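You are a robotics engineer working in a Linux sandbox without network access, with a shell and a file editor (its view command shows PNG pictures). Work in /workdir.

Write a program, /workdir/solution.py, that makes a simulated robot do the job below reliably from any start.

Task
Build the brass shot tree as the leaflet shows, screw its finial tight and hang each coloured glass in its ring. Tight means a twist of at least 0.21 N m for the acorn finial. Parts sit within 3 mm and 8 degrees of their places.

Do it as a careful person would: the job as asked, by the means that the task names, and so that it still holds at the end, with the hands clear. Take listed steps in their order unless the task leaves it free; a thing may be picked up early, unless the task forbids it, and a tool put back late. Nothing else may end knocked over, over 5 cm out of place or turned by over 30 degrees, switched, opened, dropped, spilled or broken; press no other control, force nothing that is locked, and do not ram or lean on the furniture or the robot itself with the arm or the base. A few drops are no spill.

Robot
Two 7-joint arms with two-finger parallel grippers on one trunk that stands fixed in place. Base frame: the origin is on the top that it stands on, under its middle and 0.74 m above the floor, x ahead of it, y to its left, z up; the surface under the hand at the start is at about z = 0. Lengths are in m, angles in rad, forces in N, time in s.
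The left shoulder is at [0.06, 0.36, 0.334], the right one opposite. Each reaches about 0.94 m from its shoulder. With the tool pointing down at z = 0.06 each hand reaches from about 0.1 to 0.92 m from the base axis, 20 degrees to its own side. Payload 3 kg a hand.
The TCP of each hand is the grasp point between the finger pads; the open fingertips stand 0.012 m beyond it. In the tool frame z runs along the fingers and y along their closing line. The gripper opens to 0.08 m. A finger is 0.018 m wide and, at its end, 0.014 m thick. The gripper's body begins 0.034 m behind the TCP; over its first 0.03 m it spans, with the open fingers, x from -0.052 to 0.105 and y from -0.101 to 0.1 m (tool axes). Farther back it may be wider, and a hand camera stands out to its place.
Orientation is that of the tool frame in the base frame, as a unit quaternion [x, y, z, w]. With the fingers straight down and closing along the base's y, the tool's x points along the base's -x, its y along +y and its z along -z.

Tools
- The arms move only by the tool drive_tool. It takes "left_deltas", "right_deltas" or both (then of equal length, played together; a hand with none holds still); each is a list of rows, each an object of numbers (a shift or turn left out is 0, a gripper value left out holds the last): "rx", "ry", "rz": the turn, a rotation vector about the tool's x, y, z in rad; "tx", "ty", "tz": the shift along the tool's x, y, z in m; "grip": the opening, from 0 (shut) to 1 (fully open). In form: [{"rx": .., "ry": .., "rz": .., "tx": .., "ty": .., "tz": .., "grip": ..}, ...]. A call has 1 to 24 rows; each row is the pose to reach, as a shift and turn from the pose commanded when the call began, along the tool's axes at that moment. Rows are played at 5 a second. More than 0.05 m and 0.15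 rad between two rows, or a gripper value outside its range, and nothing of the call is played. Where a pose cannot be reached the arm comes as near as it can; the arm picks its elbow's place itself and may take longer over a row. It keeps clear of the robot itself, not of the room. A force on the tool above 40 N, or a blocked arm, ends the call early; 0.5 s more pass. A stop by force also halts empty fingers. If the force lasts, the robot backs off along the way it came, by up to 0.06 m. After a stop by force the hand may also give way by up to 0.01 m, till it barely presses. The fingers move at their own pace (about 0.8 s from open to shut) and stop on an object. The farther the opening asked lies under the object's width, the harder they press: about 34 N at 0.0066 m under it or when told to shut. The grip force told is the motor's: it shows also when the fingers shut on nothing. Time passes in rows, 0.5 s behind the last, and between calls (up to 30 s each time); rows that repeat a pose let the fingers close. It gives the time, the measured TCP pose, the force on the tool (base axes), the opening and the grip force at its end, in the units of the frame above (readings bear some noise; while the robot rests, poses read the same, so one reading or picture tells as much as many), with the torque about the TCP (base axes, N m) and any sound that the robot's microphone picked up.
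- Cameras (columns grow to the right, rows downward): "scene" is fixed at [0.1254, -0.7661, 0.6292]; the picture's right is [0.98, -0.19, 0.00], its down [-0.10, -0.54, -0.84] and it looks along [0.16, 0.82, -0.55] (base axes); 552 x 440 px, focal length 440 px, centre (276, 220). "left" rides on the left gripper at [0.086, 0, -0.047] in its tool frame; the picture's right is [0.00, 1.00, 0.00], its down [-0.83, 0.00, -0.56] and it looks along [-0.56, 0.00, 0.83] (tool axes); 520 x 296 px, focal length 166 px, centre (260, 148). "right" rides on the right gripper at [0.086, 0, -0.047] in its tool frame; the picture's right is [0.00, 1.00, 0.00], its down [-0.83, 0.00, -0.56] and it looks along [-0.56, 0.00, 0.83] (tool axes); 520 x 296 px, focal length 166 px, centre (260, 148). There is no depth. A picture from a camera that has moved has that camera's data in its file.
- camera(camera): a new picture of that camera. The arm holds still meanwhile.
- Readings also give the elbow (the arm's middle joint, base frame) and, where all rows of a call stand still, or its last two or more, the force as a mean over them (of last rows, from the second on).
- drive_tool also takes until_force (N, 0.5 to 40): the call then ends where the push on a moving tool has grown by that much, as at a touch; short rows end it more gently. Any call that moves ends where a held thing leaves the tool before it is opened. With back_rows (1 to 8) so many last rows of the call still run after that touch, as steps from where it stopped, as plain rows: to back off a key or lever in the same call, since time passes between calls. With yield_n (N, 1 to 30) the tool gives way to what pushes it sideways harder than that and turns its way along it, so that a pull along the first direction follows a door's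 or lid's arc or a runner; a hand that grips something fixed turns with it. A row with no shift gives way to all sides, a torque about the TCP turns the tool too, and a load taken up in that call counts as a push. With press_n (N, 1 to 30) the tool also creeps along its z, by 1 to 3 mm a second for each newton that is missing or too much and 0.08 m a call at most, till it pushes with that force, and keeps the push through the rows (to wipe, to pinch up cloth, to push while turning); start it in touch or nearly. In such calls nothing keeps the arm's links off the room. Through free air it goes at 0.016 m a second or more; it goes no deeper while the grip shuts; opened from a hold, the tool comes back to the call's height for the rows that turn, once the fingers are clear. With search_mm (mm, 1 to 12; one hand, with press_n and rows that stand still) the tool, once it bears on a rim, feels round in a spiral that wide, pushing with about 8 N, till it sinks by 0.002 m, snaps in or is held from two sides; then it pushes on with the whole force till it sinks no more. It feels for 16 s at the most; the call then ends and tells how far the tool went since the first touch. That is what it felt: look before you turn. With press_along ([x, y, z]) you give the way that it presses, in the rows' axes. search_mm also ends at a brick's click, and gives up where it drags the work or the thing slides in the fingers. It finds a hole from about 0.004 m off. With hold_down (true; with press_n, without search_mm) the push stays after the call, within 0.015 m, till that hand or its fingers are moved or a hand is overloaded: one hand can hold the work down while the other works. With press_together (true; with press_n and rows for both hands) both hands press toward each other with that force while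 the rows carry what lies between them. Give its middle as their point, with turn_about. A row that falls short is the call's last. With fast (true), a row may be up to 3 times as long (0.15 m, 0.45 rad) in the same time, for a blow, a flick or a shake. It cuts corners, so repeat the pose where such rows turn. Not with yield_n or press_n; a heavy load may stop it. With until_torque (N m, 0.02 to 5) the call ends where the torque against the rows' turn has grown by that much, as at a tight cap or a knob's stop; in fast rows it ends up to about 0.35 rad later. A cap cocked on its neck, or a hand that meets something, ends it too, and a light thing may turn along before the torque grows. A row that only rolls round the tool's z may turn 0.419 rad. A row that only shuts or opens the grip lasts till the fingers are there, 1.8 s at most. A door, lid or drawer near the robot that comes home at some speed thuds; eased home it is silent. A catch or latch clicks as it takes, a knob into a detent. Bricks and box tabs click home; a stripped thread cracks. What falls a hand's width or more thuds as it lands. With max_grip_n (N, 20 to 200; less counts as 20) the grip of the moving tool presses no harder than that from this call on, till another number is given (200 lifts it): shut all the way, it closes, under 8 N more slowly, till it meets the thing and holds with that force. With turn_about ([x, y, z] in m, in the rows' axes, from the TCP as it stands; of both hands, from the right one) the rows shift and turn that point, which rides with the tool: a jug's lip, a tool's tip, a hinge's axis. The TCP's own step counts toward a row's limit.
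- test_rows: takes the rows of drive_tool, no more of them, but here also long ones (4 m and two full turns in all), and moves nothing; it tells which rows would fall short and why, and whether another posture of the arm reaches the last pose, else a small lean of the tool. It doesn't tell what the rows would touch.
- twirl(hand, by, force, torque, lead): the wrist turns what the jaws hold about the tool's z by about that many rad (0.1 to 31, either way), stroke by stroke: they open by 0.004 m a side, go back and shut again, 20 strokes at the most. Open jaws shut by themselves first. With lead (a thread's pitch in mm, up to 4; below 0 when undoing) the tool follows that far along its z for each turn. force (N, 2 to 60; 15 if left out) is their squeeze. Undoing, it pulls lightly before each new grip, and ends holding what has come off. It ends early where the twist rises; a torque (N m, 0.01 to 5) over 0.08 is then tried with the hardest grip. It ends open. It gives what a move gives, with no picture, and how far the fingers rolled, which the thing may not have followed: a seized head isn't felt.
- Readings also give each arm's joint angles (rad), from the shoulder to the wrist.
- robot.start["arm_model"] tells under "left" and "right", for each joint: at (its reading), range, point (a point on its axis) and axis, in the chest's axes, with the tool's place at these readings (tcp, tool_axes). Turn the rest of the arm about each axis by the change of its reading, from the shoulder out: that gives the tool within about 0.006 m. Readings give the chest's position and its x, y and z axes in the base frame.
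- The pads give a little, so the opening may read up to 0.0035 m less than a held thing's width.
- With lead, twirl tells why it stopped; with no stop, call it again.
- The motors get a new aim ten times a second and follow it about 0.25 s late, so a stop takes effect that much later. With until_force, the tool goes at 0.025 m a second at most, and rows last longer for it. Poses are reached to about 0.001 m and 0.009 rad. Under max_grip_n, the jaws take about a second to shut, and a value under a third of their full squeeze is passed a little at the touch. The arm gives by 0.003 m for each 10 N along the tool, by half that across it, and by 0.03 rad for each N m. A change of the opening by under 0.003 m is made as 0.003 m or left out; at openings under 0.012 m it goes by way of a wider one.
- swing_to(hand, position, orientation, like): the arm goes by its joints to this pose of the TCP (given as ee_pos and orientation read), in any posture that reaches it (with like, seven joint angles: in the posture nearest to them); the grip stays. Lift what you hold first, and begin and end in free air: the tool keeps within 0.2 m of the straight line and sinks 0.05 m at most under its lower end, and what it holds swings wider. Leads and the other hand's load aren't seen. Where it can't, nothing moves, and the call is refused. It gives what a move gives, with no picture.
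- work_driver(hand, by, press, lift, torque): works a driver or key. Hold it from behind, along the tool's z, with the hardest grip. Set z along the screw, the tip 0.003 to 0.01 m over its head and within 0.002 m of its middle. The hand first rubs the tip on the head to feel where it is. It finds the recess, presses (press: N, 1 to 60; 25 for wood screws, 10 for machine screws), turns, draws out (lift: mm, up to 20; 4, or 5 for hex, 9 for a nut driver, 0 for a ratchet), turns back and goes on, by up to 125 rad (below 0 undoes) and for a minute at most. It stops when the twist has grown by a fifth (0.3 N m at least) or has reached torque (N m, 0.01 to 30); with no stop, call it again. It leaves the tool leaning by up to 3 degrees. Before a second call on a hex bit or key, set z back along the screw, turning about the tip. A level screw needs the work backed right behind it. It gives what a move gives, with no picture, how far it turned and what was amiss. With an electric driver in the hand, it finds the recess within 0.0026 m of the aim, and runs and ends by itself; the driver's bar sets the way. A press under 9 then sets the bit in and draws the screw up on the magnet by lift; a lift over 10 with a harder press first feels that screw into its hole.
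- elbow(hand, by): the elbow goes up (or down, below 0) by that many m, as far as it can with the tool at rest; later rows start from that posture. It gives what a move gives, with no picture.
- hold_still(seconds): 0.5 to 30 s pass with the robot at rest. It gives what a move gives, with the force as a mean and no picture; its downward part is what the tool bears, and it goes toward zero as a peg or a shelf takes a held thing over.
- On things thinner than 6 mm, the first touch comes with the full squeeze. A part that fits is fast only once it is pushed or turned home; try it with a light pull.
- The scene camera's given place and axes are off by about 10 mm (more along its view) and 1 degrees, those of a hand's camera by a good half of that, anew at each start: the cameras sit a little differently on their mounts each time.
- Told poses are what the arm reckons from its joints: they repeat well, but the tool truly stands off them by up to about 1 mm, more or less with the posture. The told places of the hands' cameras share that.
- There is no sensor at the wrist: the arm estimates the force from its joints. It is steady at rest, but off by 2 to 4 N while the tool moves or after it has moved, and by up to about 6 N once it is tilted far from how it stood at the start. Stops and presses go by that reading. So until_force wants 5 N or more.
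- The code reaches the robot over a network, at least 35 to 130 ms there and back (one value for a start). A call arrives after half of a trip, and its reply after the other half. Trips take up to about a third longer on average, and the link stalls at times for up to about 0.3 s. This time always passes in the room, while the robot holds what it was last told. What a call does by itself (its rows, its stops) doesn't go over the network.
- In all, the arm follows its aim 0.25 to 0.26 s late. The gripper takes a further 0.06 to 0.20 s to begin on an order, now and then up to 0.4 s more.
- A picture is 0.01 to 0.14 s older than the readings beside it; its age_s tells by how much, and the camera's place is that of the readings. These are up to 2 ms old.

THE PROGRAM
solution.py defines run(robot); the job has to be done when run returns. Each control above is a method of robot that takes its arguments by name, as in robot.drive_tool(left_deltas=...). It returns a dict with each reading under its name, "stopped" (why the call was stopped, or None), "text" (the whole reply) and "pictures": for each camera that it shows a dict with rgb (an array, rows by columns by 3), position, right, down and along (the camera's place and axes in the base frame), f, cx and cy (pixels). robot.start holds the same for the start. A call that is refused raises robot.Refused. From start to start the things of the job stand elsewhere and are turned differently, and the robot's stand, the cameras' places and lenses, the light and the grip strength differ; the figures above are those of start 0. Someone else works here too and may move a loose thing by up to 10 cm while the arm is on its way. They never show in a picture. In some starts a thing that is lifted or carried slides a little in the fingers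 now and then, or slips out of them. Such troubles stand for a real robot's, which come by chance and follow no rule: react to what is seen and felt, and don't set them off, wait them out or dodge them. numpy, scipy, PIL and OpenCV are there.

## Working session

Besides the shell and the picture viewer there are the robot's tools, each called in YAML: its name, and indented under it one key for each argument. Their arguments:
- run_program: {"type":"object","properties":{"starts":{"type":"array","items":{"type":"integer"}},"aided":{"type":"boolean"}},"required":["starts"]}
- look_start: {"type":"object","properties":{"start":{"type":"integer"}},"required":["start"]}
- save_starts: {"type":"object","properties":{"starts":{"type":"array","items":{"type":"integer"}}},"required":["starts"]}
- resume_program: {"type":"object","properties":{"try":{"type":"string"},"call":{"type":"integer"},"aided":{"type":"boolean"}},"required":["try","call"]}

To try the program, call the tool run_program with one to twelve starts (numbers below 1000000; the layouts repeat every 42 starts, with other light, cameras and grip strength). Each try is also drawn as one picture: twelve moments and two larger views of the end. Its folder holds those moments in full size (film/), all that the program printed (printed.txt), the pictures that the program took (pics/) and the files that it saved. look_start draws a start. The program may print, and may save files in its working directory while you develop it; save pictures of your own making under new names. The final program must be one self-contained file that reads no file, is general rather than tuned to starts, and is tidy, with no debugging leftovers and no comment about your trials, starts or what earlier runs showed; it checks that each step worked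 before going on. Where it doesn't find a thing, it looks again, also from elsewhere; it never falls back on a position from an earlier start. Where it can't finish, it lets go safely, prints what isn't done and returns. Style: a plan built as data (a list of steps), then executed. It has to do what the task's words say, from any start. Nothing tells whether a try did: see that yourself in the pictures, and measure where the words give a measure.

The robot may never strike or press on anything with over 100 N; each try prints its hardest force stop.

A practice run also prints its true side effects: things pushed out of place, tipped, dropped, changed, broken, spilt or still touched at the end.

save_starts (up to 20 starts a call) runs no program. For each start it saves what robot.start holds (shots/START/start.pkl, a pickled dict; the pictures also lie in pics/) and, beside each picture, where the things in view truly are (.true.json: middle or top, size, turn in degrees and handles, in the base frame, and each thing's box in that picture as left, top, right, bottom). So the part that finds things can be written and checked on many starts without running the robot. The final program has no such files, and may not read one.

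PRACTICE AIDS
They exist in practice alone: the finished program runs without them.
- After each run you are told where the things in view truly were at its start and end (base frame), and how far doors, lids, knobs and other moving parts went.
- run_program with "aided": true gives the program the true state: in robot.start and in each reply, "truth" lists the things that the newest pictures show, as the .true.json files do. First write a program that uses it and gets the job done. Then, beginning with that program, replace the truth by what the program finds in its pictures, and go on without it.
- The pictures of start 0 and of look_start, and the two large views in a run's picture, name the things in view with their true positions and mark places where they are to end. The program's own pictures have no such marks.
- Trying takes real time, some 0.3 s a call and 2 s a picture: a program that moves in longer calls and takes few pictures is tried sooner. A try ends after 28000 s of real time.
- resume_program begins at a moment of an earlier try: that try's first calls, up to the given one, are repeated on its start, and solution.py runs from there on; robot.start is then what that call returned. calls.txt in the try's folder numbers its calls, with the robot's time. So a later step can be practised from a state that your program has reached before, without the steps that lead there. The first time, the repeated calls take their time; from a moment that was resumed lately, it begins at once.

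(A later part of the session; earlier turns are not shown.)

```bash
cd /workdir/dev; wc -l src/*.py; cat src/a_head.py src/b_chain.py src/c_things.py
```

```text
  100 src/a_head.py
   81 src/b_chain.py
  122 src/c_things.py
  185 src/d_plan.py
  137 src/e_hand.py
  106 src/f1_edges.py
  105 src/f2_view.py
   84 src/f3_fit.py
  185 src/f4_find.py
   87 src/g_grasp.py
  122 src/h_bench.py
  205 src/i_eyes.py
  365 src/j_job.py
 1884 total
"""Builds the brass shot tree, tightens its finial and hangs the six glasses."""
from contextlib import suppress
from dataclasses import dataclass, field, replace
from functools import cached_property, lru_cache
from itertools import compress, islice, product

import cv2
import numpy as np
from scipy import ndimage
from scipy.optimize import least_squares
from scipy.spatial import cKDTree
from scipy.spatial.transform import Rotation

HANDS = ('left', 'right')
UP = np.array([0., 0., 1.])
rad = np.radians


class Trouble(Exception):
    """A step did not go as planned."""


class FellShort(Trouble):
    """An arm could not reach a pose."""


class Refusal(Trouble):
    """The robot would not carry out a call."""


# ------------------------------------------------------------------ geometry

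def turn(vector):
    return Rotation.from_rotvec(vector).as_matrix()


def rotvec(matrix):
    return Rotation.from_matrix(matrix).as_rotvec()


def heading(angle):
    return np.stack([np.cos(angle), np.sin(angle), 0. * angle], -1)


def bearing(vector):
    return np.arctan2(vector[..., 1], vector[..., 0])


def unit(vector):
    return vector / np.linalg.norm(vector, axis=-1, keepdims=True)


def wrap(angle, period=2 * np.pi):
    return (angle + period / 2) % period - period / 2


def at_height(point, z):
    return np.array([point[0], point[1], z])


def apart(a, b):
    """Level distance between points."""
    return np.linalg.norm((np.asarray(a)[..., :2] - np.asarray(b)[..., :2]), axis=-1)


def tool_axes(yaw, tilt=0.):
    """Fingers down, swung by tilt about their closing line; over 0 the camera is underneath."""
    c, s, ct, st = np.cos(yaw), np.sin(yaw), np.cos(tilt), np.sin(tilt)
    return np.array([[-c * ct, -s, c * st], [-s * ct, c, s * st], [-st, 0., -ct]])


@dataclass
class Pose:
    p: np.ndarray
    R: np.ndarray = field(default_factory=lambda: np.eye(3))

    def __matmul__(self, other):
        return Pose(self.p + self.R @ other.p, self.R @ other.R)

    def inverse(self):
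        return Pose(-self.R.T @ self.p, self.R.T)

    def carry(self, points):
        return points @ self.R.T + self.p

    def local(self, points):
        return (points - self.p) @ self.R

    def shifted(self, by):
        return Pose(self.p + by, self.R)

    def at_height(self, z):
        return Pose(at_height(self.p, z), self.R)

    def toward(self, other, step, angle):
        """Poses on the straight way to another one, that one included."""
        swing = rotvec(self.R.T @ other.R)
        n = int(max(np.linalg.norm(other.p - self.p) / step, np.linalg.norm(swing) / angle)) + 1
        return [Pose(self.p + (other.p - self.p) * k / n, self.R @ turn(swing * k / n))
                for k in range(1, n + 1)]


# ---------------------------------------------------------------- kinematics

class Chain:
    """One arm's kinematics and bulk, for many postures at once."""

    REST = np.array([0., -0.2, 0., 2.2, 0., 1.2, -0.7])
    WEIGHT = np.array([0.2, 0.3, 0.6, 0.3, 0.4, 0.3, 0.08])

    def __init__(self, model, chest):
        self.at = np.array(model['at'])
        self.low, self.high = np.array(model['range']).T
        self.point = np.array(model['point']) + chest
        self.axis = unit(np.array(model['axis']))
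        self.tool = Pose(np.array(model['tcp']) + chest, turn(rotvec(np.array(model['tool_axes']).T)))
        self.cross = np.array([np.cross(np.eye(3), a) for a in self.axis])
        self.shoulder, _, upper, elbow, wrist, _, flange = self.point
        along = self.axis[4] * np.sign(self.axis[4] @ (wrist - elbow))
        z = self.tool.R[:, 2]
        head = flange - 0.107 * z
        side = unit(np.cross(z, head - wrist)) * np.sign(self.shoulder[1])    # the arms mirror each other
        bulk = [(1, (self.shoulder + upper) / 2, 0.065), (2, upper, 0.065),
                (2, elbow + 0.055 * self.axis[3], 0.062), (3, elbow - 0.055 * self.axis[3], 0.062),
                (3, wrist - 0.31 * along, 0.064), (4, wrist - 0.24 * along, 0.066),
                (4, wrist - 0.18 * along + 0.05 * side, 0.06), (4, wrist - 0.11 * along + 0.085 * side, 0.044),
                (4, wrist - 0.055 * along + 0.085 * side, 0.046), (4, wrist + 0.085 * side, 0.056),
                (4, wrist + 0.035 * side, 0.056), (5, wrist, 0.054), (5, (wrist + head) / 2, 0.054),
                (5, head, 0.052), (5, head - 0.045 * z, 0.05), (5, head + 0.04 * z, 0.048)]
        self.link, self.centre, self.radius = (np.array(column) for column in zip(*bulk))

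    def links(self, q):
        R, t, frames = np.eye(3), np.zeros((len(q), 3)), []
        for angle, K, point in zip((q - self.at).T[:, :, None, None], self.cross, self.point):
            turned = R @ (np.eye(3) + np.sin(angle) * K + (1 - np.cos(angle)) * (K @ K))
            R, t = turned, t + (R - turned) @ point
            frames.append((R, t))
        return tuple(np.stack(column, 1) for column in zip(*frames))

    def forward(self, q):
        """TCP, tool axes and Jacobian."""
        R, t = self.links(q)
        tcp = R[:, 6] @ self.tool.p + t[:, 6]
        axis = np.einsum('njab,jb->nja', R, self.axis)
        point = np.einsum('njab,jb->nja', R, self.point) + t
        jacobian = np.concatenate([np.cross(axis, tcp[:, None] - point), axis], 2)
        return tcp, R[:, 6] @ self.tool.R, jacobian.transpose(0, 2, 1)

    def balls(self, q):
        R, t = self.links(q)
        return np.einsum('njab,jb->nja', R[:, self.link], self.centre) + t[:, self.link]

    def follow(self, q, p, R, rounds=3, damping=1e-4):
        """Moves the joints as little as possible toward poses; tells which were reached."""
        for k in range(rounds + 1):
            tcp, axes, J = self.forward(q)
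            error = np.concatenate([p - tcp, rotvec(R @ axes.transpose(0, 2, 1))], 1)
            if k < rounds:
                Jt = J.transpose(0, 2, 1)
                step = (Jt @ np.linalg.solve(J @ Jt + damping * np.eye(6), error[..., None]))[..., 0]
                step /= np.maximum(1, np.abs(step).max(1, keepdims=True) / 0.5)
                q = np.clip(q + step, self.low, self.high)
        return q, np.abs(error).max(1) < 2e-3

    def seeds(self, p, R):
        """Eight postures for each pose from which to solve."""
        azimuth = bearing(p - self.shoulder)
        sense = self.axis[0, 2]
        roll = sense * wrap(azimuth - bearing(R[:, :, 1]) + np.pi / 2)
        q = np.tile(self.REST, (len(p), 8, 1))
        q[:, :, 2] = [0, 0, 0.5, -0.5, 1., -1., 0.3, -0.3]
        q[:, :, 4] = [0, 0, 0, 0, 0, 0, 1.3, -1.3]
        q[:, :, 0] = sense * azimuth[:, None] - 0.9 * q[:, :, 2]
        q[:, :, 6] = self.REST[6] + wrap(roll - self.REST[6])[:, None]
        q[:, 1, 6] = 2 * self.REST[6] - q[:, 1, 6]
        return np.clip(q, self.low + 0.1, self.high - 0.1)

    def strain(self, q):
        """How awkward postures are."""
        margin = np.minimum(q - self.low, self.high - q).min(-1)
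        return (q - self.REST) ** 2 @ self.WEIGHT + 40 * np.maximum(0.22 - margin, 0) + 99 * (margin < 0.04)


# -------------------------------------------------------------------- things

REACH = {'long arm': 0.1265, 'medium arm': 0.0975, 'short arm': 0.0685}    # hub to a ring's middle
COLOURS = ('green glass', 'orange glass', 'blue glass')
RING_OUT, RING_IN, BAR_HALF, PLATE = 0.0246, 0.0198, 0.004, 0.004
DISC_RADIUS, DISC_TOP, COLLAR_TOP, HEX_TOP, STUD_FOOT, STUD_TOP = 0.075, 0.014, 0.058, 0.1985, 0.2025, 0.216
HEX_CORNER, STUD_RADIUS = 0.0063, 0.0035
GLASS_STEP = 0.035                                                          # its foot hangs so far under a ring's top
PROFILES = {                                                                # (radius, height) of what is round
    'hub': [(0.0139, 0.), (0.0137, 0.0178)],
    'sleeve': [(0.0098, 0.), (0.0098, 0.046)],
    'glass': [(0.0156, 0.0005), (0.0182, 0.028), (0.022, 0.0325), (0.0237, 0.058)],
    'finial': [(0.0138, 0.), (0.0139, 0.016), (0.008, 0.019), (0.0105, 0.024), (0.011, 0.028),
               (0.0095, 0.034), (0.006, 0.039), (0.001, 0.041)],
    'stand': [(DISC_RADIUS, 0.), (DISC_RADIUS, DISC_TOP), (0.013, DISC_TOP + 1e-4), (0.013, COLLAR_TOP),
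              (0.0055, COLLAR_TOP + 1e-4), (0.0055, HEX_TOP), (STUD_RADIUS, STUD_FOOT), (STUD_RADIUS, STUD_TOP)]}
LYING_TILT = {'finial': rad(102), 'sleeve': rad(90), 'glass': rad(79)}      # of the axis, on the table


def circle(radius, z=0., x=0., step=0.008):
    n = max(6, int(2 * np.pi * radius / step))
    return radius * heading(np.arange(n) * 2 * np.pi / n) + [x, 0., z]


def segment(a, b, step=0.008):
    return np.linspace(a, b, int(np.linalg.norm(np.subtract(b, a)) / step) + 2)


def padded(points, radius):
    """Points as balls: rows of x, y, z and radius."""
    return np.column_stack([points, np.full(len(points), radius)])


@dataclass(eq=False)
class Thing:
    """Its frame lies in the middle of its underside, z along its axis, x along an arm's bar."""
    kind: str
    pose: Pose
    placed: bool = False           # part of the tree
    lost: bool = False             # last seen at its pose, but no longer there

    @property
    def shape(self):
        return 'hub' if self.kind in REACH else 'glass' if self.kind in COLOURS else self.kind

    @property
    def profile(self):
        return np.array(PROFILES[self.shape])

    @property
    def height(self):
        return self.profile[-1, 1]

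    @property
    def middle(self):
        return self.pose.p + self.pose.R[:, 2] * self.height / 2

    @property
    def yaw(self):
        return bearing(self.pose.R[:, 0])

    @property
    def upright(self):
        return bool(self.pose.R[2, 2] > 0.9)

    @property
    def loose(self):
        return not self.placed and not self.lost

    def radius_at(self, z):
        return np.interp(z, self.profile[:, 1], self.profile[:, 0])

    @property
    def skin(self):
        return skin_of(self.kind)

    def balls(self):
        return padded(self.pose.carry(self.skin), 0.001)


@lru_cache(None)
def skin_of(kind):
    """Points all over a thing, in its own frame."""
    thing = Thing(kind, None)
    levels = np.linspace(0, thing.height, int(thing.height / 0.012) + 2)
    points = [circle(thing.radius_at(z), z, step=0.01) for z in levels]
    if kind in REACH:
        reach = REACH[kind]
        points += [circle(RING_OUT, PLATE / 2, side * reach) for side in (1, -1)]
        points += [segment([RING_OUT - reach, y, PLATE / 2], [reach - RING_OUT, y, PLATE / 2], 0.012)
                   for y in (BAR_HALF, -BAR_HALF)]
    if kind == 'stand':
        points += [circle(r, DISC_TOP, step=0.012) for r in (0.035, 0.055, DISC_RADIUS)]
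    return np.concatenate(points)


def standing(point, yaw=0., z=0.):
    return Pose(at_height(point, z), turn(UP * yaw))


def lying(thing, point, direction):
    """A round thing on its side with its middle over a point and its top toward a bearing."""
    radius, z = thing.profile.T
    R = turn(UP * direction) @ turn([0, LYING_TILT[thing.shape], 0])
    foot = at_height(point, 0.) - R[:, 2] * thing.height / 2
    return Pose(at_height(foot, (radius * abs(R[2, 0]) - z * R[2, 2]).max()), R)


def trunk_balls(shoulders):
    """The robot's own fixed parts: the pole with its foot and plate, and the arms' feet."""
    parts = [padded(segment([0., 0., 0.1], [-0.19, 0., 0.9], 0.02), 0.024),
             padded(np.array([[0., 0., 0.], [0., 0., 0.025], [0., 0., 0.05]]), 0.056)]
    parts += [padded(segment([-0.11, y, 0.083], [0.066, y, 0.083], 0.014), 0.017) for y in (-0.016, 0., 0.016)]
    for shoulder in shoulders:
        parts += [padded(segment(at_height(shoulder, 0.), at_height(shoulder, 0.1), 0.04), 0.085),
                  padded(segment(at_height(shoulder, 0.15), at_height(shoulder, 0.25), 0.04), 0.072),
                  padded(shoulder[None], 0.155)]
        parts += [padded(np.array([at_height(shoulder, 0.02) + [x, y, 0.] for x in (-0.1, -0.05, 0.)]), 0.065)
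                  for y in (-0.04, 0.04)]
    return np.concatenate(parts)
```

```bash
cd /workdir/dev; cat src/d_plan.py src/e_hand.py
```

```text
# ------------------------------------------------------- clearance and reach

SAFE_Z = 0.35          # the TCP swings at this height, over all that stands about
TIGHT, ROOMY = 0.005, 0.025
HAND_BOXES = [         # tool frame, lowest and highest corner
    [(-0.024, -0.104, -0.06), (0.024, 0.104, -0.034)], [(-0.033, -0.104, -0.12), (0.033, 0.104, -0.06)],
    [(-0.053, -0.022, -0.09), (0., 0.022, -0.043)], [(0.07, -0.018, -0.085), (0.107, 0.018, -0.045)],
    [(0., -0.012, -0.11), (0.09, 0.012, -0.07)], [(-0.045, -0.045, -0.17), (0.045, 0.045, -0.1)],
    [(0., 0., -0.15), (0.075, 0.08, -0.105)]]


def hand_boxes(gap):
    """With no gap given, the fingers are left out."""
    if gap is None:
        return np.array(HAND_BOXES, np.float32)
    fingers = [[(-0.009, -gap / 2 - 0.015, -0.012), (0.009, gap / 2 + 0.015, 0.012)],
               [(-0.011, -gap / 2 - 0.027, -0.034), (0.011, gap / 2 + 0.027, -0.008)]]
    return np.array(fingers + HAND_BOXES, np.float32)


@dataclass
class Space:
    """What a hand has to keep clear of: balls, the table and the wall ahead."""
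    balls: np.ndarray
    wall: float

    def around(self, points, distance):
        low, high = points.min(0) - distance, points.max(0) + distance
        centre, radius = self.balls[:, :3], self.balls[:, 3:]
        return self.balls[((centre + radius > low) & (centre - radius < high)).all(1)].astype(np.float32)

    def hand_room(self, p, R, gap):
        """Clearance of the hand in each pose; the fingertips may come down to the table."""
        boxes = hand_boxes(gap)
        corners = np.array([c for box in boxes[1:] for c in product(*box.T)]) @ R.transpose(0, 2, 1) + p[:, None]
        room = np.minimum(corners[..., 2].min(1), self.wall - corners[..., 0].max(1)).clip(None, ROOMY)
        balls = self.around(p - 0.07 * R[:, :, 2], 0.16)
        for start in range(0, len(p) if len(balls) else 0, 256):
            chunk = slice(start, start + 256)
            local = ((balls[:, :3] - p[chunk, None]) @ R[chunk]).astype(np.float32)
            margin = balls[:, 3:] + ROOMY
            pose, ball = np.nonzero(((local + margin > boxes[:, 0].min(0)) & (local - margin < boxes[:, 1].max(0))).all(2))
            near = local[pose, ball][:, None]
            outside = np.maximum(np.maximum(boxes[:, 0] - near, near - boxes[:, 1]), 0)
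            np.minimum.at(room, pose + start, np.sqrt((outside ** 2).sum(2).min(1)) - balls[ball, 3])
        return room

    def load_room(self, p, R, load):
        """Clearance of a held thing, given as points in the tool frame."""
        points = load @ R.transpose(0, 2, 1) + p[:, None]
        balls = self.around(points.reshape(-1, 3), ROOMY)
        room = np.full(len(p), ROOMY)
        for radius in np.unique(balls[:, 3]):
            distance = cKDTree(balls[balls[:, 3] == radius, :3]).query(points, distance_upper_bound=radius + ROOMY)[0]
            room = np.minimum(room, distance.min(1) - radius)
        return room

    def arm_room(self, chain, q):
        centre, radius = chain.balls(q)[:, 1:], chain.radius[1:]
        room = np.minimum(centre[..., 2] - radius, self.wall - centre[..., 0] - radius).min(1).clip(None, ROOMY)
        for size in np.unique(self.balls[:, 3]):
            tree = cKDTree(self.balls[self.balls[:, 3] == size, :3])
            distance = tree.query(centre, distance_upper_bound=size + radius.max() + ROOMY)[0]
            room = np.minimum(room, (distance - radius).min(1) - size)
        return room


@dataclass
class Way:
    """A hand's way between the swinging height and a goal, given from the goal outward."""
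    goal: Pose
    cost: float = 0.
    gap: float = 0.08              # between the fingers
    out: tuple = ()                # corners on the way out, as shifts from the goal
    drift: float = 0.              # how far ahead it goes as it rises to the swinging height
    load: np.ndarray = None        # points of a held thing, in the tool frame
    note: object = None
    hand: object = None
    posture: np.ndarray = None     # at the entry

    def corners(self):
        poses = [self.goal] + [self.goal.shifted(shift) for shift in self.out]
        top = max(SAFE_Z, poses[-1].p[2] + 0.01)
        over = poses[-1].at_height(min(top, poses[-1].p[2] + 0.07))
        return poses + [over, over.at_height(top).shifted([self.drift, 0., 0.])]

    def samples(self, n=12):
        corners = np.array([pose.p for pose in self.corners()])
        length = np.r_[0, np.cumsum(np.linalg.norm(np.diff(corners, axis=0), axis=1))]
        return np.stack([np.interp(np.linspace(0, 1, n) ** 1.4 * length[-1], length, c) for c in corners.T], 1)


def crowding(room):
    return np.where(room < TIGHT, np.inf, 12 * (1 - room / ROOMY) ** 2)


def clear_ways(ways, space):
    """Those ways on which the hand touches nothing, with the cost of a tight squeeze added."""
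    clear = []
    for gap in {way.gap for way in ways}:
        alike = [way for way in ways if way.gap == gap]
        room = space.hand_room(np.array([w.goal.p for w in alike]), np.array([w.goal.R for w in alike]), gap)
        for way in compress(alike, room >= TIGHT):
            p = way.samples()
            cost = crowding(space.hand_room(p, np.tile(way.goal.R, (len(p), 1, 1)), gap).min())
            clear += [replace(way, cost=way.cost + cost)] if cost < np.inf else []
    return clear


def reachable_ways(ways, hand, space):
    """Those ways that the arm can follow, each with its best posture and the cost of that added."""
    if not ways:
        return []
    chain = hand.chain
    p, R = np.array([way.samples() for way in ways]), np.array([way.goal.R for way in ways])
    q = chain.seeds(p[:, 0], R).reshape(-1, 7)
    index = np.repeat(np.arange(len(ways)), len(q) // len(ways))
    cost, doubt = np.zeros(len(q)), np.zeros(len(ways))
    for snag in hand.snags:
        near = np.linalg.norm(p - snag.p, axis=2).min(1) < 0.05
        doubt += 30 * near * (np.linalg.norm(rotvec(R @ snag.R.T), axis=1) < rad(25))
    for k in range(p.shape[1]):
        q, reached = chain.follow(q, p[index, k], R[index], *((3, 1e-4) if k else (22, 2e-3)))
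        cost = np.maximum(cost, chain.strain(q) + crowding(space.arm_room(chain, q) - 0.004))
        keep = reached & (cost < 60)
        q, index, cost = q[keep], index[keep], cost[keep]
        if not len(q):
            return []
    cost += doubt[index]
    best = [np.where(index == i, cost, np.inf).argmin() for i in np.unique(index)]
    return [replace(ways[index[k]], cost=ways[index[k]].cost + cost[k], hand=hand, posture=q[k]) for k in best]


def load_fits(way, space):
    """Whether a held thing keeps clear of all that it doesn't already lie against at the goal."""
    if way.load is None or not len(way.load):
        return True
    p = way.samples(60)
    against = cKDTree(way.goal.carry(way.load)).query(space.balls[:, :3])[0] < space.balls[:, 3] + 0.007
    rest = Space(space.balls[~against], space.wall)
    return rest.load_room(p, np.repeat(way.goal.R[None], len(p), 0), way.load).min() > 0.004


def best_ways(ways, hands, space, batch=48):
    """Yields the ways that work, roughly the cheapest first."""
    ways = sorted(ways, key=lambda way: way.cost)
    found = []
    for start in range(0, len(ways), batch):
        clear = clear_ways(ways[start:start + batch], space)
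        for hand in hands:
            found += reachable_ways(clear, hand, space)
        found.sort(key=lambda way: way.cost)
        bound = ways[start + batch].cost + 3 if start + batch < len(ways) else np.inf
        while found and found[0].cost <= bound:
            way = found.pop(0)
            if load_fits(way, space):
                yield way


def joint_path(postures, step):
    """Postures on the straight ways between some, the first left out."""
    return np.concatenate([np.linspace(a, b, int(np.abs(b - a)[:6].max() / step + abs(b - a)[6] / step / 3) + 2)[1:]
                           for a, b in zip(postures, postures[1:])])


def routes(hand, goal, space):
    """Yields lists of postures over which an arm swings clear of everything, the shorter first."""
    chain, start = hand.chain, hand.read('joint angles')

    def room(q):
        p, R, _ = chain.forward(q)
        free = np.minimum(space.hand_room(p, R, hand.gap), space.arm_room(chain, q))
        if hand.thing:
            free = np.minimum(free, space.load_room(p, R, hand.grip.carry(hand.thing.skin)) - 0.002)
        return free.min()

    needed = min(0.02, room(np.array([start, goal])) - 0.002)
    scatter = np.random.default_rng(0).normal(size=(240, 7)) * np.linspace(0.1, 0.7, 240)[:, None]
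    vias = np.clip((start + goal) / 2 + scatter * [1, 1, 1, 1, 1, 1, 2], chain.low + 0.15, chain.high - 0.15)
    options = [[start, goal]] + [[start, via, goal] for via in vias[chain.forward(vias)[0][:, 2] > SAFE_Z]]
    for postures in options:
        if room(np.array(postures)) >= needed and room(joint_path(postures, 0.06)) >= needed:
            yield joint_path(postures, 1.3)


# --------------------------------------------------------------------- hands

class Hand:
    """One arm: its readings and its moves, in the base frame."""

    def __init__(self, robot, name, readings):
        self.robot, self.name, self.readings = robot, name, readings
        self.chain = Chain(readings['arm_model'][name], np.array(readings['chest position']))
        self.mount = Pose(np.zeros(3))  # how its camera sits off its told place
        self.table_colour = None       # as its camera shows it
        self.thing = None              # what it holds
        self.grip = None               # and the pose of that in the tool frame
        self.first_grip = None         # and that pose as it was taken
        self.rest = None               # and the pose in which it was found
        self.trail = []                # the corners by which it has come in under something
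        self.snags = []                # poses at which it fell short or met something

    def read(self, what):
        return np.array(self.readings[f'{self.name}_{what}'])

    @property
    def pose(self):
        return Pose(self.read('ee_pos'), Rotation.from_quat(self.read('orientation')).as_matrix())

    @property
    def gap(self):
        return float(self.read('finger_gap'))

    def call(self, control, **arguments):
        try:
            reply = getattr(self.robot, control)(**arguments)
        except self.robot.Refused as refusal:
            raise Refusal(f'{control} was refused: {refusal}') from None
        self.readings.update(reply)
        if self.thing:
            thing, thing.pose = self.thing, self.pose @ self.grip
            if self.gap < 0.012 or 'left the tool' in (reply.get('stopped') or ''):
                self.thing, thing.lost = None, True
                raise Trouble(f'the {thing.kind} slipped out of the {self.name} hand')
        return reply

    def rows(self, poses, gap=None):
        rows = []
        for pose in poses:
            delta = self.pose.inverse() @ pose
            rows.append(dict(zip(('tx', 'ty', 'tz', 'rx', 'ry', 'rz'), map(float, (*delta.p, *rotvec(delta.R))))))
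            if gap is not None:
                rows[-1]['grip'] = float(gap / 0.08)
        return {self.name + '_deltas': rows}

    def drive(self, *goals, step=0.035, gap=None, rest=0, **options):
        """Goes straight through the goals; tells whether nothing stopped it."""
        poses, height = [self.pose], self.pose.p[2]
        for goal in goals:
            poses += poses[-1].toward(goal, step, 0.12)
        poses = poses[1:] + poses[-1:] * rest
        for start in range(0, len(poses), 24):
            reply = self.call('drive_tool', **self.rows(poses[start:start + 24], gap), **options)
            if 'blocked' in (reply['stopped'] or '') or ('leant on' in reply['text'] and self.pose.p[2] < height):
                self.snags.append(self.pose)
                raise Trouble(f'the {self.name} arm met something')
            if reply['stopped']:
                return False
            if np.linalg.norm(self.pose.p - poses[start:start + 24][-1].p) > 0.008:
                self.snags.append(self.pose)
                raise FellShort(f'the {self.name} arm fell short')
        return True

    def move(self, *goals, **options):
        if not self.drive(*goals, **options):
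            self.snags.append(self.pose)
            raise Trouble(f'the {self.name} hand met something')

    def feel(self, goal, step=0.004):
        """Goes slowly till the goal or a touch that lasts; tells how far short it ended."""
        for force in (6., 7., 8., 8.):
            before = self.pose.p
            if self.drive(goal, step=step, until_force=force):
                break
            if force > 6 and np.linalg.norm(self.pose.p - before) < 0.002:
                break
        return np.linalg.norm(self.pose.p - goal.p)

    def settle(self, goal):
        """Takes out what is left of a move's error."""
        for _ in range(2):
            error = self.pose.inverse() @ goal
            if np.linalg.norm(error.p) > 0.0004 or np.linalg.norm(rotvec(error.R)) > 0.01:
                self.move(goal)

    def jaws(self, gap):
        self.call('drive_tool', **self.rows([self.pose], gap))

    def release(self):
        thing, self.thing = self.thing, None
        self.jaws(opening(thing, self.grip))

    def rise(self):
        """Goes up by the way on which it came, as near to the swinging height as it gets."""
        while self.trail:
            self.move(self.trail.pop())
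        if self.pose.p[2] < SAFE_Z - 0.01:
            with suppress(FellShort):
                self.move(self.pose.at_height(SAFE_Z))

    def swing(self, pose, posture):
        """Tells whether the arm got there."""
        try:
            reply = self.call('swing_to', hand=self.name, position=pose.p.tolist(), like=posture.tolist(),
                              orientation=Rotation.from_matrix(pose.R).as_quat().tolist())
        except Refusal:
            return False
        if reply['stopped']:
            raise Trouble(f'the {self.name} arm was stopped in its swing: {reply["stopped"]}')
        return np.linalg.norm(self.pose.p - pose.p) < 0.01

    def travel(self, pose, posture, space):
        """Swings to a pose; where a route is refused, it takes another."""
        for attempt in range(6):
            route = next(islice(routes(self, posture, space), attempt, None), None)
            if route is None:
                break
            poses = [*map(Pose, *self.chain.forward(route)[:2])][:-1] + [pose]
            if all(map(self.swing, poses, route)):
                return
        raise Trouble(f'the {self.name} arm found no way to swing')

    def balls(self):
        """The room that the arm and hand take as they stand."""
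        arm = np.column_stack([self.chain.balls(self.read('joint angles')[None])[0], self.chain.radius])
        hand = [(0., y, z) for y in np.linspace(-0.08, 0.08, 5) for z in (-0.06, -0.095)]
        hand += [(0.088, 0., -0.065), (-0.025, 0., -0.065), (0., 0., -0.14), (0.04, 0.045, -0.13)]
        fingers = [(0., side * (self.gap / 2 + y), z) for side in (1, -1) for y, z in ((0.007, 0.), (0.013, -0.02))]
        return np.concatenate([arm, padded(self.pose.carry(np.array(hand)), 0.045),
                               padded(self.pose.carry(np.array(fingers)), 0.017)])
```

```bash
cd /workdir/dev; cat src/f1_edges.py src/f2_view.py src/f3_fit.py
```

```text
# ------------------------------------------------------ the edges of the things

BORES = {'hub': 0.0059, 'sleeve': 0.0066}


def cylinder(radius, low, high, bore=0.):
    return [(bore, low), (radius, low), (radius, high), (bore, high)]


def lathes(kind):
    """The round pieces of a thing: each a closed section (radius, height) and its place along x."""
    if kind == 'stand':
        return [(cylinder(DISC_RADIUS, 0., DISC_TOP - 5e-4), 0.), (cylinder(0.0132, COLLAR_TOP - 0.003, COLLAR_TOP), 0.),
                (cylinder(STUD_RADIUS - 2e-4, STUD_FOOT, STUD_TOP - 2e-4), 0.)]
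    thing = Thing(kind, None)
    bore = BORES.get(thing.shape, 0.)
    pieces = [([(bore, thing.profile[0, 1]), *thing.profile, (bore, thing.height)], 0.)]
    if kind == 'finial':
        pieces += [(cylinder(0.0038, 0., 1e-4), 0.)]
    if kind in REACH:
        pieces += [(cylinder(RING_OUT, 0., PLATE, RING_IN), side * REACH[kind]) for side in (1, -1)]
    return pieces


def straight_edges(kind):
    """Each as its two ends and the normals of the two faces that meet in it."""
    if kind in REACH:
        return [([end * 0.016, side * BAR_HALF, z], [end * (REACH[kind] - RING_OUT - 0.002), side * BAR_HALF, z],
                 [0., side, 0.], [0., 0., np.sign(z - PLATE / 2)])
                for end, side, z in product((1, -1), (1, -1), (0., PLATE))]
    edges = []
    for angle in rad(np.arange(0, 360, 60)) if kind == 'stand' else ():
        corner, face = HEX_CORNER * heading(angle), heading(angle + rad(30))
        edges += [(corner + 0.07 * UP, corner + HEX_TOP * UP, face, heading(angle - rad(30))),
                  (corner + HEX_TOP * UP, HEX_CORNER * heading(angle + rad(60)) + HEX_TOP * UP, face, face + UP / 2)]
    return edges


@lru_cache(None)
def edge_table(kind, step):
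    """Points on edges (place, direction, two normals, sharpness) and on round flanks."""
    edges, flanks = [], []
    for section, x in lathes(kind):
        section = np.array(section)
        along = np.roll(section, -1, 0) - section
        normals = unit(along[:, ::-1] * [1, -1])
        for (radius, z), before, after, length in zip(section, np.roll(normals, 1, 0), normals, along):
            if radius > 0.002 and before[0] * after[1] - before[1] * after[0] > 0:
                n = int(np.clip(2 * np.pi * radius / step, 12, 72))
                edges += [[*(radius * out + [x, 0., z]), *np.cross(UP, out), *(before[0] * out + before[1] * UP),
                           *(after[0] * out + after[1] * UP), before @ after < 0.8]
                          for out in heading(np.arange(n) * 2 * np.pi / n)]
            if after[0] > 0.2 and length[1] > 0.0015 + 0.003 * (x != 0):
                n = int(np.linalg.norm(length) / step) + 1
                flanks += [[x, *((radius, z) + length * (k + 0.5) / n), *after, side]
                           for k in range(n) for side in (1, -1)]
    for a, b, first, second in straight_edges(kind):
        n = int(np.clip(np.linalg.norm(np.subtract(b, a)) / step, 4, 20))
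        edges += [[*point, *unit(np.subtract(b, a)), *first, *second, True]
                  for point in np.linspace(a, b, 2 * n + 1)[1::2]]
    return np.array(edges, np.float32), np.array(flanks, np.float32)


def outline(kind, eyes, step):
    """For each eye, in the thing's frame: edge points, their directions and which of them face it."""
    edges, flanks = edge_table(kind, step)
    eyes = eyes.astype(np.float32)
    first, second = (eyes @ n.T > (n * edges[:, :3]).sum(1) for n in (edges[:, 6:9], edges[:, 9:12]))
    shown = np.where(edges[:, 12] > 0, first | second, first ^ second)
    x, radius, z, out, up, side = flanks.T
    to_x, to_y = eyes[:, :1] - x, eyes[:, 1:2]
    cosine = (radius - up / out * (eyes[:, 2:] - z)) / (np.hypot(to_x, to_y) + 1e-9)
    angle = np.arctan2(to_y, to_x) + side * np.arccos(cosine.clip(-1, 1))
    c, s = np.cos(angle), np.sin(angle)
    every = (len(eyes), len(edges), 3)
    return (np.concatenate([np.broadcast_to(edges[:, :3], every),
                            np.stack([x + radius * c, radius * s, z + 0 * c], -1)], 1),
            np.concatenate([np.broadcast_to(edges[:, 3:6], every), np.stack([-up * c, -up * s, out + 0 * c], -1)], 1),
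            np.concatenate([shown, np.abs(cosine) < 0.97], 1))


def hidden_by(thing, points, eye, margin):
    """Which points the thing, grown by a margin, hides from an eye."""
    points, eye = thing.pose.local(points), thing.pose.local(eye)
    ray = eye - points
    levels = np.r_[thing.profile[:, 1] - 2e-4, thing.profile[:, 1] + 2e-4, thing.height - 7e-4, 7e-4, 5e-4, PLATE - 5e-4]
    nearest = -(points[:, :2] * ray[:, :2]).sum(1) / ((ray[:, :2] ** 2).sum(1) + 1e-12)
    share = np.column_stack([nearest, (levels - points[:, 2:]) / (ray[:, 2:] + 1e-12)])
    share = share.clip(0.001 / np.linalg.norm(ray, axis=1, keepdims=True), 1)
    x, y, z = np.moveaxis(points[:, None] + share[..., None] * ray[:, None], -1, 0)
    hit = (np.hypot(x, y) < thing.radius_at(z) + margin) & (abs(z - thing.height / 2) < thing.height / 2 + margin)
    if thing.kind in REACH:
        reach = REACH[thing.kind]
        ring = abs(np.hypot(abs(x) - reach, y) - (RING_OUT + RING_IN) / 2) < (RING_OUT - RING_IN) / 2 + margin
        bar = (abs(x) < reach - RING_IN - 0.001) & (abs(y) < BAR_HALF + margin)
        hit |= (ring | bar) & (abs(z - PLATE / 2) < PLATE / 2 + margin)
    return hit.any(1)


def hidden_by_balls(balls, points, eye):
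    ray, centre = points - eye, balls[:, :3] - eye
    length = np.linalg.norm(ray, axis=1, keepdims=True)
    along = ray / length @ centre.T
    return (((centre ** 2).sum(1) - along ** 2 < balls[:, 3] ** 2) & (along > 0) & (along < length)).any(1)


# ------------------------------------------------------------------- pictures

FINGER = [[(x, y, z) for x in (-0.009, 0.009) for y, z in section] for section in (
    [(0.0003, 0.0105), (0.0135, 0.0105), (0.016, -0.012), (0.0003, -0.012)],
    [(0.004, -0.008), (0.015, 0.), (0.04, -0.04), (0.015, -0.04)])]


class View:
    """A picture from a hand's camera."""

    def __init__(self, hand, picture, bodies):
        self.hand, self.tool, self.gap, self.bodies = hand, hand.pose, hand.gap, bodies
        axes = np.column_stack([picture['right'], picture['down'], picture['along']])
        self.told = Pose(np.array(picture['position']), turn(rotvec(axes)))
        self.f, self.centre = picture['f'], np.array([picture['cx'], picture['cy']]) - 0.5
        self.rgb = np.asarray(picture['rgb'], np.float32)
        self.settle(np.zeros(6))

    def settle(self, error):
        """Works out where the camera stood, and which pixels the fingers leave open."""
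        self.error, self.camera = error, self.told @ self.hand.mount @ nudge(error * POSTURE)
        mask = np.zeros(self.rgb.shape[:2], np.uint8)
        mask[1:-1, 1:-1] = 1
        for piece, side in product(FINGER, (1, -1)):
            corners = self.project(self.tool.carry((np.array(piece) + [0., self.gap / 2, 0.]) * [1, side, 1]))
            cv2.fillConvexPoly(mask, cv2.convexHull(np.rint(corners).astype(np.int32)), 0)
        self.open = cv2.erode(mask, np.ones((3, 3))) > 0

    def pixels(self, local):
        return self.centre + self.f * local[..., :2] / np.maximum(local[..., 2:], 1e-3)

    def project(self, points):
        return self.pixels(self.camera.local(points))

    def lookup(self, image, pixels):
        """An image's values at pixels, and which of these lie in the picture and beside the fingers."""
        height, width = image.shape[:2]
        index = (pixels[..., 1] + 0.5).clip(0, height - 1).astype(int) * width \
            + (pixels[..., 0] + 0.5).clip(0, width - 1).astype(int)
        return image.reshape(height * width, *image.shape[2:])[index], self.open.ravel()[index]

    @cached_property
    def tint(self):
        """Lightness, redness and yellowness against the table, as logarithms."""
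        ratio = np.log((cv2.GaussianBlur(self.rgb, (0, 0), 0.7) + 8) / (self.hand.table_colour + 8))
        return (ratio @ np.array([[1 / 3, 1, 0], [1 / 3, -1, 1], [1 / 3, 0, -1]])).astype(np.float32)

    @cached_property
    def slopes(self):
        """How lightness and colour change along the columns and the rows."""
        mixed = self.rgb / self.hand.table_colour @ np.array([[1 / 3, 2, 0], [1 / 3, -2, 2], [1 / 3, 0, -2]])
        mixed = cv2.GaussianBlur(mixed.astype(np.float32), (0, 0), 0.6)
        return [cv2.Scharr(mixed, -1, *order, scale=1 / 32) for order in ((1, 0), (0, 1))]

    @cached_property
    def lines(self):
        """The direction across the edge at each pixel, as a doubled angle."""
        x, y = self.slopes
        xx, xy, yy = (x * x).sum(2), (x * y).sum(2), (y * y).sum(2)
        return cv2.GaussianBlur(np.dstack([xx - yy, 2 * xy]) / (xx + yy + 0.045 ** 2)[..., None], (0, 0), 1.5)

    def across(self, points, directions):
        """Unit normals, in the picture, of edges given in the camera's frame."""
        run = directions[..., :2] * points[..., 2:] - points[..., :2] * directions[..., 2:]
        return run[..., ::-1] * [1, -1] / (np.linalg.norm(run, axis=-1, keepdims=True) + 1e-12)

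    def agreement(self, kind, p, R):
        """For many poses of a thing: the summed agreement of its edges with the picture, and their number."""
        camera = self.camera
        p, R = camera.local(p).astype(np.float32), (R.transpose(0, 2, 1) @ camera.R).astype(np.float32)
        points, directions, shown = outline(kind, -(R @ p[..., None])[..., 0], 0.006)
        points, directions = points @ R + p[:, None], directions @ R
        x, y = np.moveaxis(self.across(points, directions), -1, 0)
        line, seen = self.lookup(self.lines, self.pixels(points))
        shown = shown & seen
        return (shown * (line[..., 0] * (x * x - y * y) + line[..., 1] * 2 * x * y)).sum(1), shown.sum(1)

    def edges(self, thing, others, step=0.003):
        """A thing's edge points that are in sight, in its own frame, with their pixels and normals."""
        camera = self.camera
        points, directions, shown = (a[0] for a in outline(thing.kind, thing.pose.local(camera.p)[None], step))
        world = thing.pose.carry(points)
        shown = shown & self.lookup(self.open, self.project(world))[1] & ~hidden_by(thing, world, camera.p, -4e-4)
        shown &= ~hidden_by_balls(self.bodies, world, camera.p)
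        for other in others:
            shown &= ~hidden_by(other, world, camera.p, 0.001)
        local = camera.local(world[shown])
        return points[shown], self.pixels(local), self.across(local, directions[shown] @ thing.pose.R.T @ camera.R)

    def nearest_edges(self, pixels, normals, reach):
        """How far along each normal the picture has an edge, and how clear that is."""
        offsets = np.arange(-reach - 0.5, reach + 0.6, 0.5)
        if not len(pixels):
            return np.zeros(0), np.zeros(0)
        line = (pixels[:, None] + offsets[:, None] * normals[:, None]).astype(np.float32)
        x, y = (cv2.remap(slope, line, None, cv2.INTER_CUBIC) for slope in self.slopes)
        nx, ny = normals.T[..., None, None]
        strength, skew = np.linalg.norm(x * nx + y * ny, axis=2), np.linalg.norm(y * nx - x * ny, axis=2)
        before, here, after = strength[:, :-2], strength[:, 1:-1], strength[:, 2:]
        clarity = (here ** 2 - 2 * skew[:, 1:-1] ** 2) / (here ** 2 + 0.05 ** 2) * (here >= before) * (here > after)
        best = np.arange(len(pixels)), (clarity * here ** 0.3 * np.exp(-(offsets[1:-1] / reach) ** 2)).argmax(1)
        shift = 0.25 * (before - after)[best] / np.minimum((before + after - 2 * here)[best], -1e-9)
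        return offsets[1:-1][best[1]] + shift.clip(-0.25, 0.25), clarity[best].clip(0, None)


# -------------------------------------------------------------------- fitting

ON_TABLE = np.array([0.01, 0.01, 0., 0., 0., 0.15])      # spreads: shifts along three axes, turns about them
MOUNT = np.array([0.005, 0.005, 0.01, 0.012, 0.012, 0.012])
POSTURE = np.array([5e-4, 5e-4, 5e-4, 7e-4, 7e-4, 7e-4])


def nudge(x):
    return Pose(x[:3], turn(x[3:]))


def evidence(view, thing, others, reach):
    """A thing's edge points, what a shift of each does in pixels, how far off each lies, and its weight."""
    points, pixels, normals = view.edges(thing, others)
    offsets, clarity = view.nearest_edges(pixels, normals, reach)
    points, camera = thing.pose.carry(points), view.camera
    scale = view.f / camera.local(points)[:, 2:]
    pulls = scale * np.column_stack([normals, -((pixels - view.centre) * normals).sum(1) / view.f]) @ camera.R.T
    return points, pulls, offsets, 3 * clarity * (clarity > 0.3) * np.minimum(1, 0.0012 * scale[:, 0])


def leverage(frame, points, pulls):
    return np.hstack([pulls @ frame.R, np.cross(points - frame.p, pulls) @ frame.R])


def best_step(J, offsets, weights, x, reach):
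    """A least-squares step, in units of the spreads, that gives little weight to stray edges."""
    step = np.zeros(len(x))
    for scale in reach * np.array([1., 0.5, 0.35, 0.35]):
        weighted = J.T * weights / (1 + ((offsets - J @ step) / scale) ** 2)
        step = np.linalg.solve(weighted @ J + np.eye(len(x)), weighted @ offsets - x)
    return step


def fit(thing, views, others, spread=ON_TABLE, frame=None, reaches=(3, 2, 1.5, 1.5), swelling=0.):
    """The thing where its edges lie best on the pictures'.

    It moves along a frame's axes; with swelling, its outline may look so much too wide or narrow."""
    frame = frame or Pose(thing.pose.p)
    rest, x = frame.inverse() @ thing.pose, np.zeros(6)
    for reach in reaches:
        points, pulls, offsets, weights = map(np.concatenate, zip(*(evidence(v, thing, others, reach) for v in views)))
        outward = np.sign((pulls * (points - thing.middle)).sum(1)) * np.linalg.norm(pulls, axis=1)
        J = np.column_stack([leverage(frame, points, pulls) * spread, outward * swelling])
        x += best_step(J, offsets, weights, np.r_[x, 0.], reach)[:6]
        thing = replace(thing, pose=frame @ nudge(x * spread) @ rest)
    return thing


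def support(thing, views, others):
    """The share of a thing's edges in sight that the pictures show, and the number of these."""
    found = [view.nearest_edges(*view.edges(thing, others)[1:], 1.5) for view in views]
    offsets, clarity = map(np.concatenate, zip(*found))
    return (np.minimum(clarity / 0.5, 1) / (1 + (offsets / 1.1) ** 4)).sum() / (len(offsets) + 3), len(offsets)


def calibrate(stand, views, reaches, below=np.inf):
    """Fits the stand's place, the cameras' mounts and each picture's own small error together."""
    hands = list(dict.fromkeys(view.hand for view in views))
    for reach in reaches:
        x = np.concatenate([np.zeros(6), *(np.r_[h.mount.p, rotvec(h.mount.R)] / MOUNT for h in hands),
                            *(view.error for view in views)])
        rows = []
        for k, view in enumerate(views):
            points, pulls, offsets, weights = evidence(view, stand, [], reach)
            J = np.zeros((len(points), len(x) // 6, 6))
            J[:, 0] = leverage(stand.pose, points, pulls) * ON_TABLE
            J[:, 1 + hands.index(view.hand)] = -leverage(view.camera, points, pulls) * MOUNT
            J[:, 1 + len(hands) + k] = -leverage(view.camera, points, pulls) * POSTURE
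            rows.append((J.reshape(-1, len(x)), offsets, weights * (points[:, 2] < below)))
        x = (x + best_step(*map(np.concatenate, zip(*rows)), x, reach)).reshape(-1, 6)
        stand.pose = stand.pose @ nudge(x[0] * ON_TABLE)
        for hand, mount in zip(hands, x[1:]):
            hand.mount = nudge(mount * MOUNT)
        for view, error in zip(views, x[1 + len(hands):]):
            view.settle(error)


def table_colour(views):
    points = np.stack(np.meshgrid(np.arange(0.15, 0.5, 0.01), np.arange(-0.3, 0.45, 0.01), [0.]), -1).reshape(-1, 3)
    samples = (view.lookup(view.rgb, view.project(points)) for view in views)
    return np.median(np.concatenate([colour[seen] for colour, seen in samples]), 0)
```

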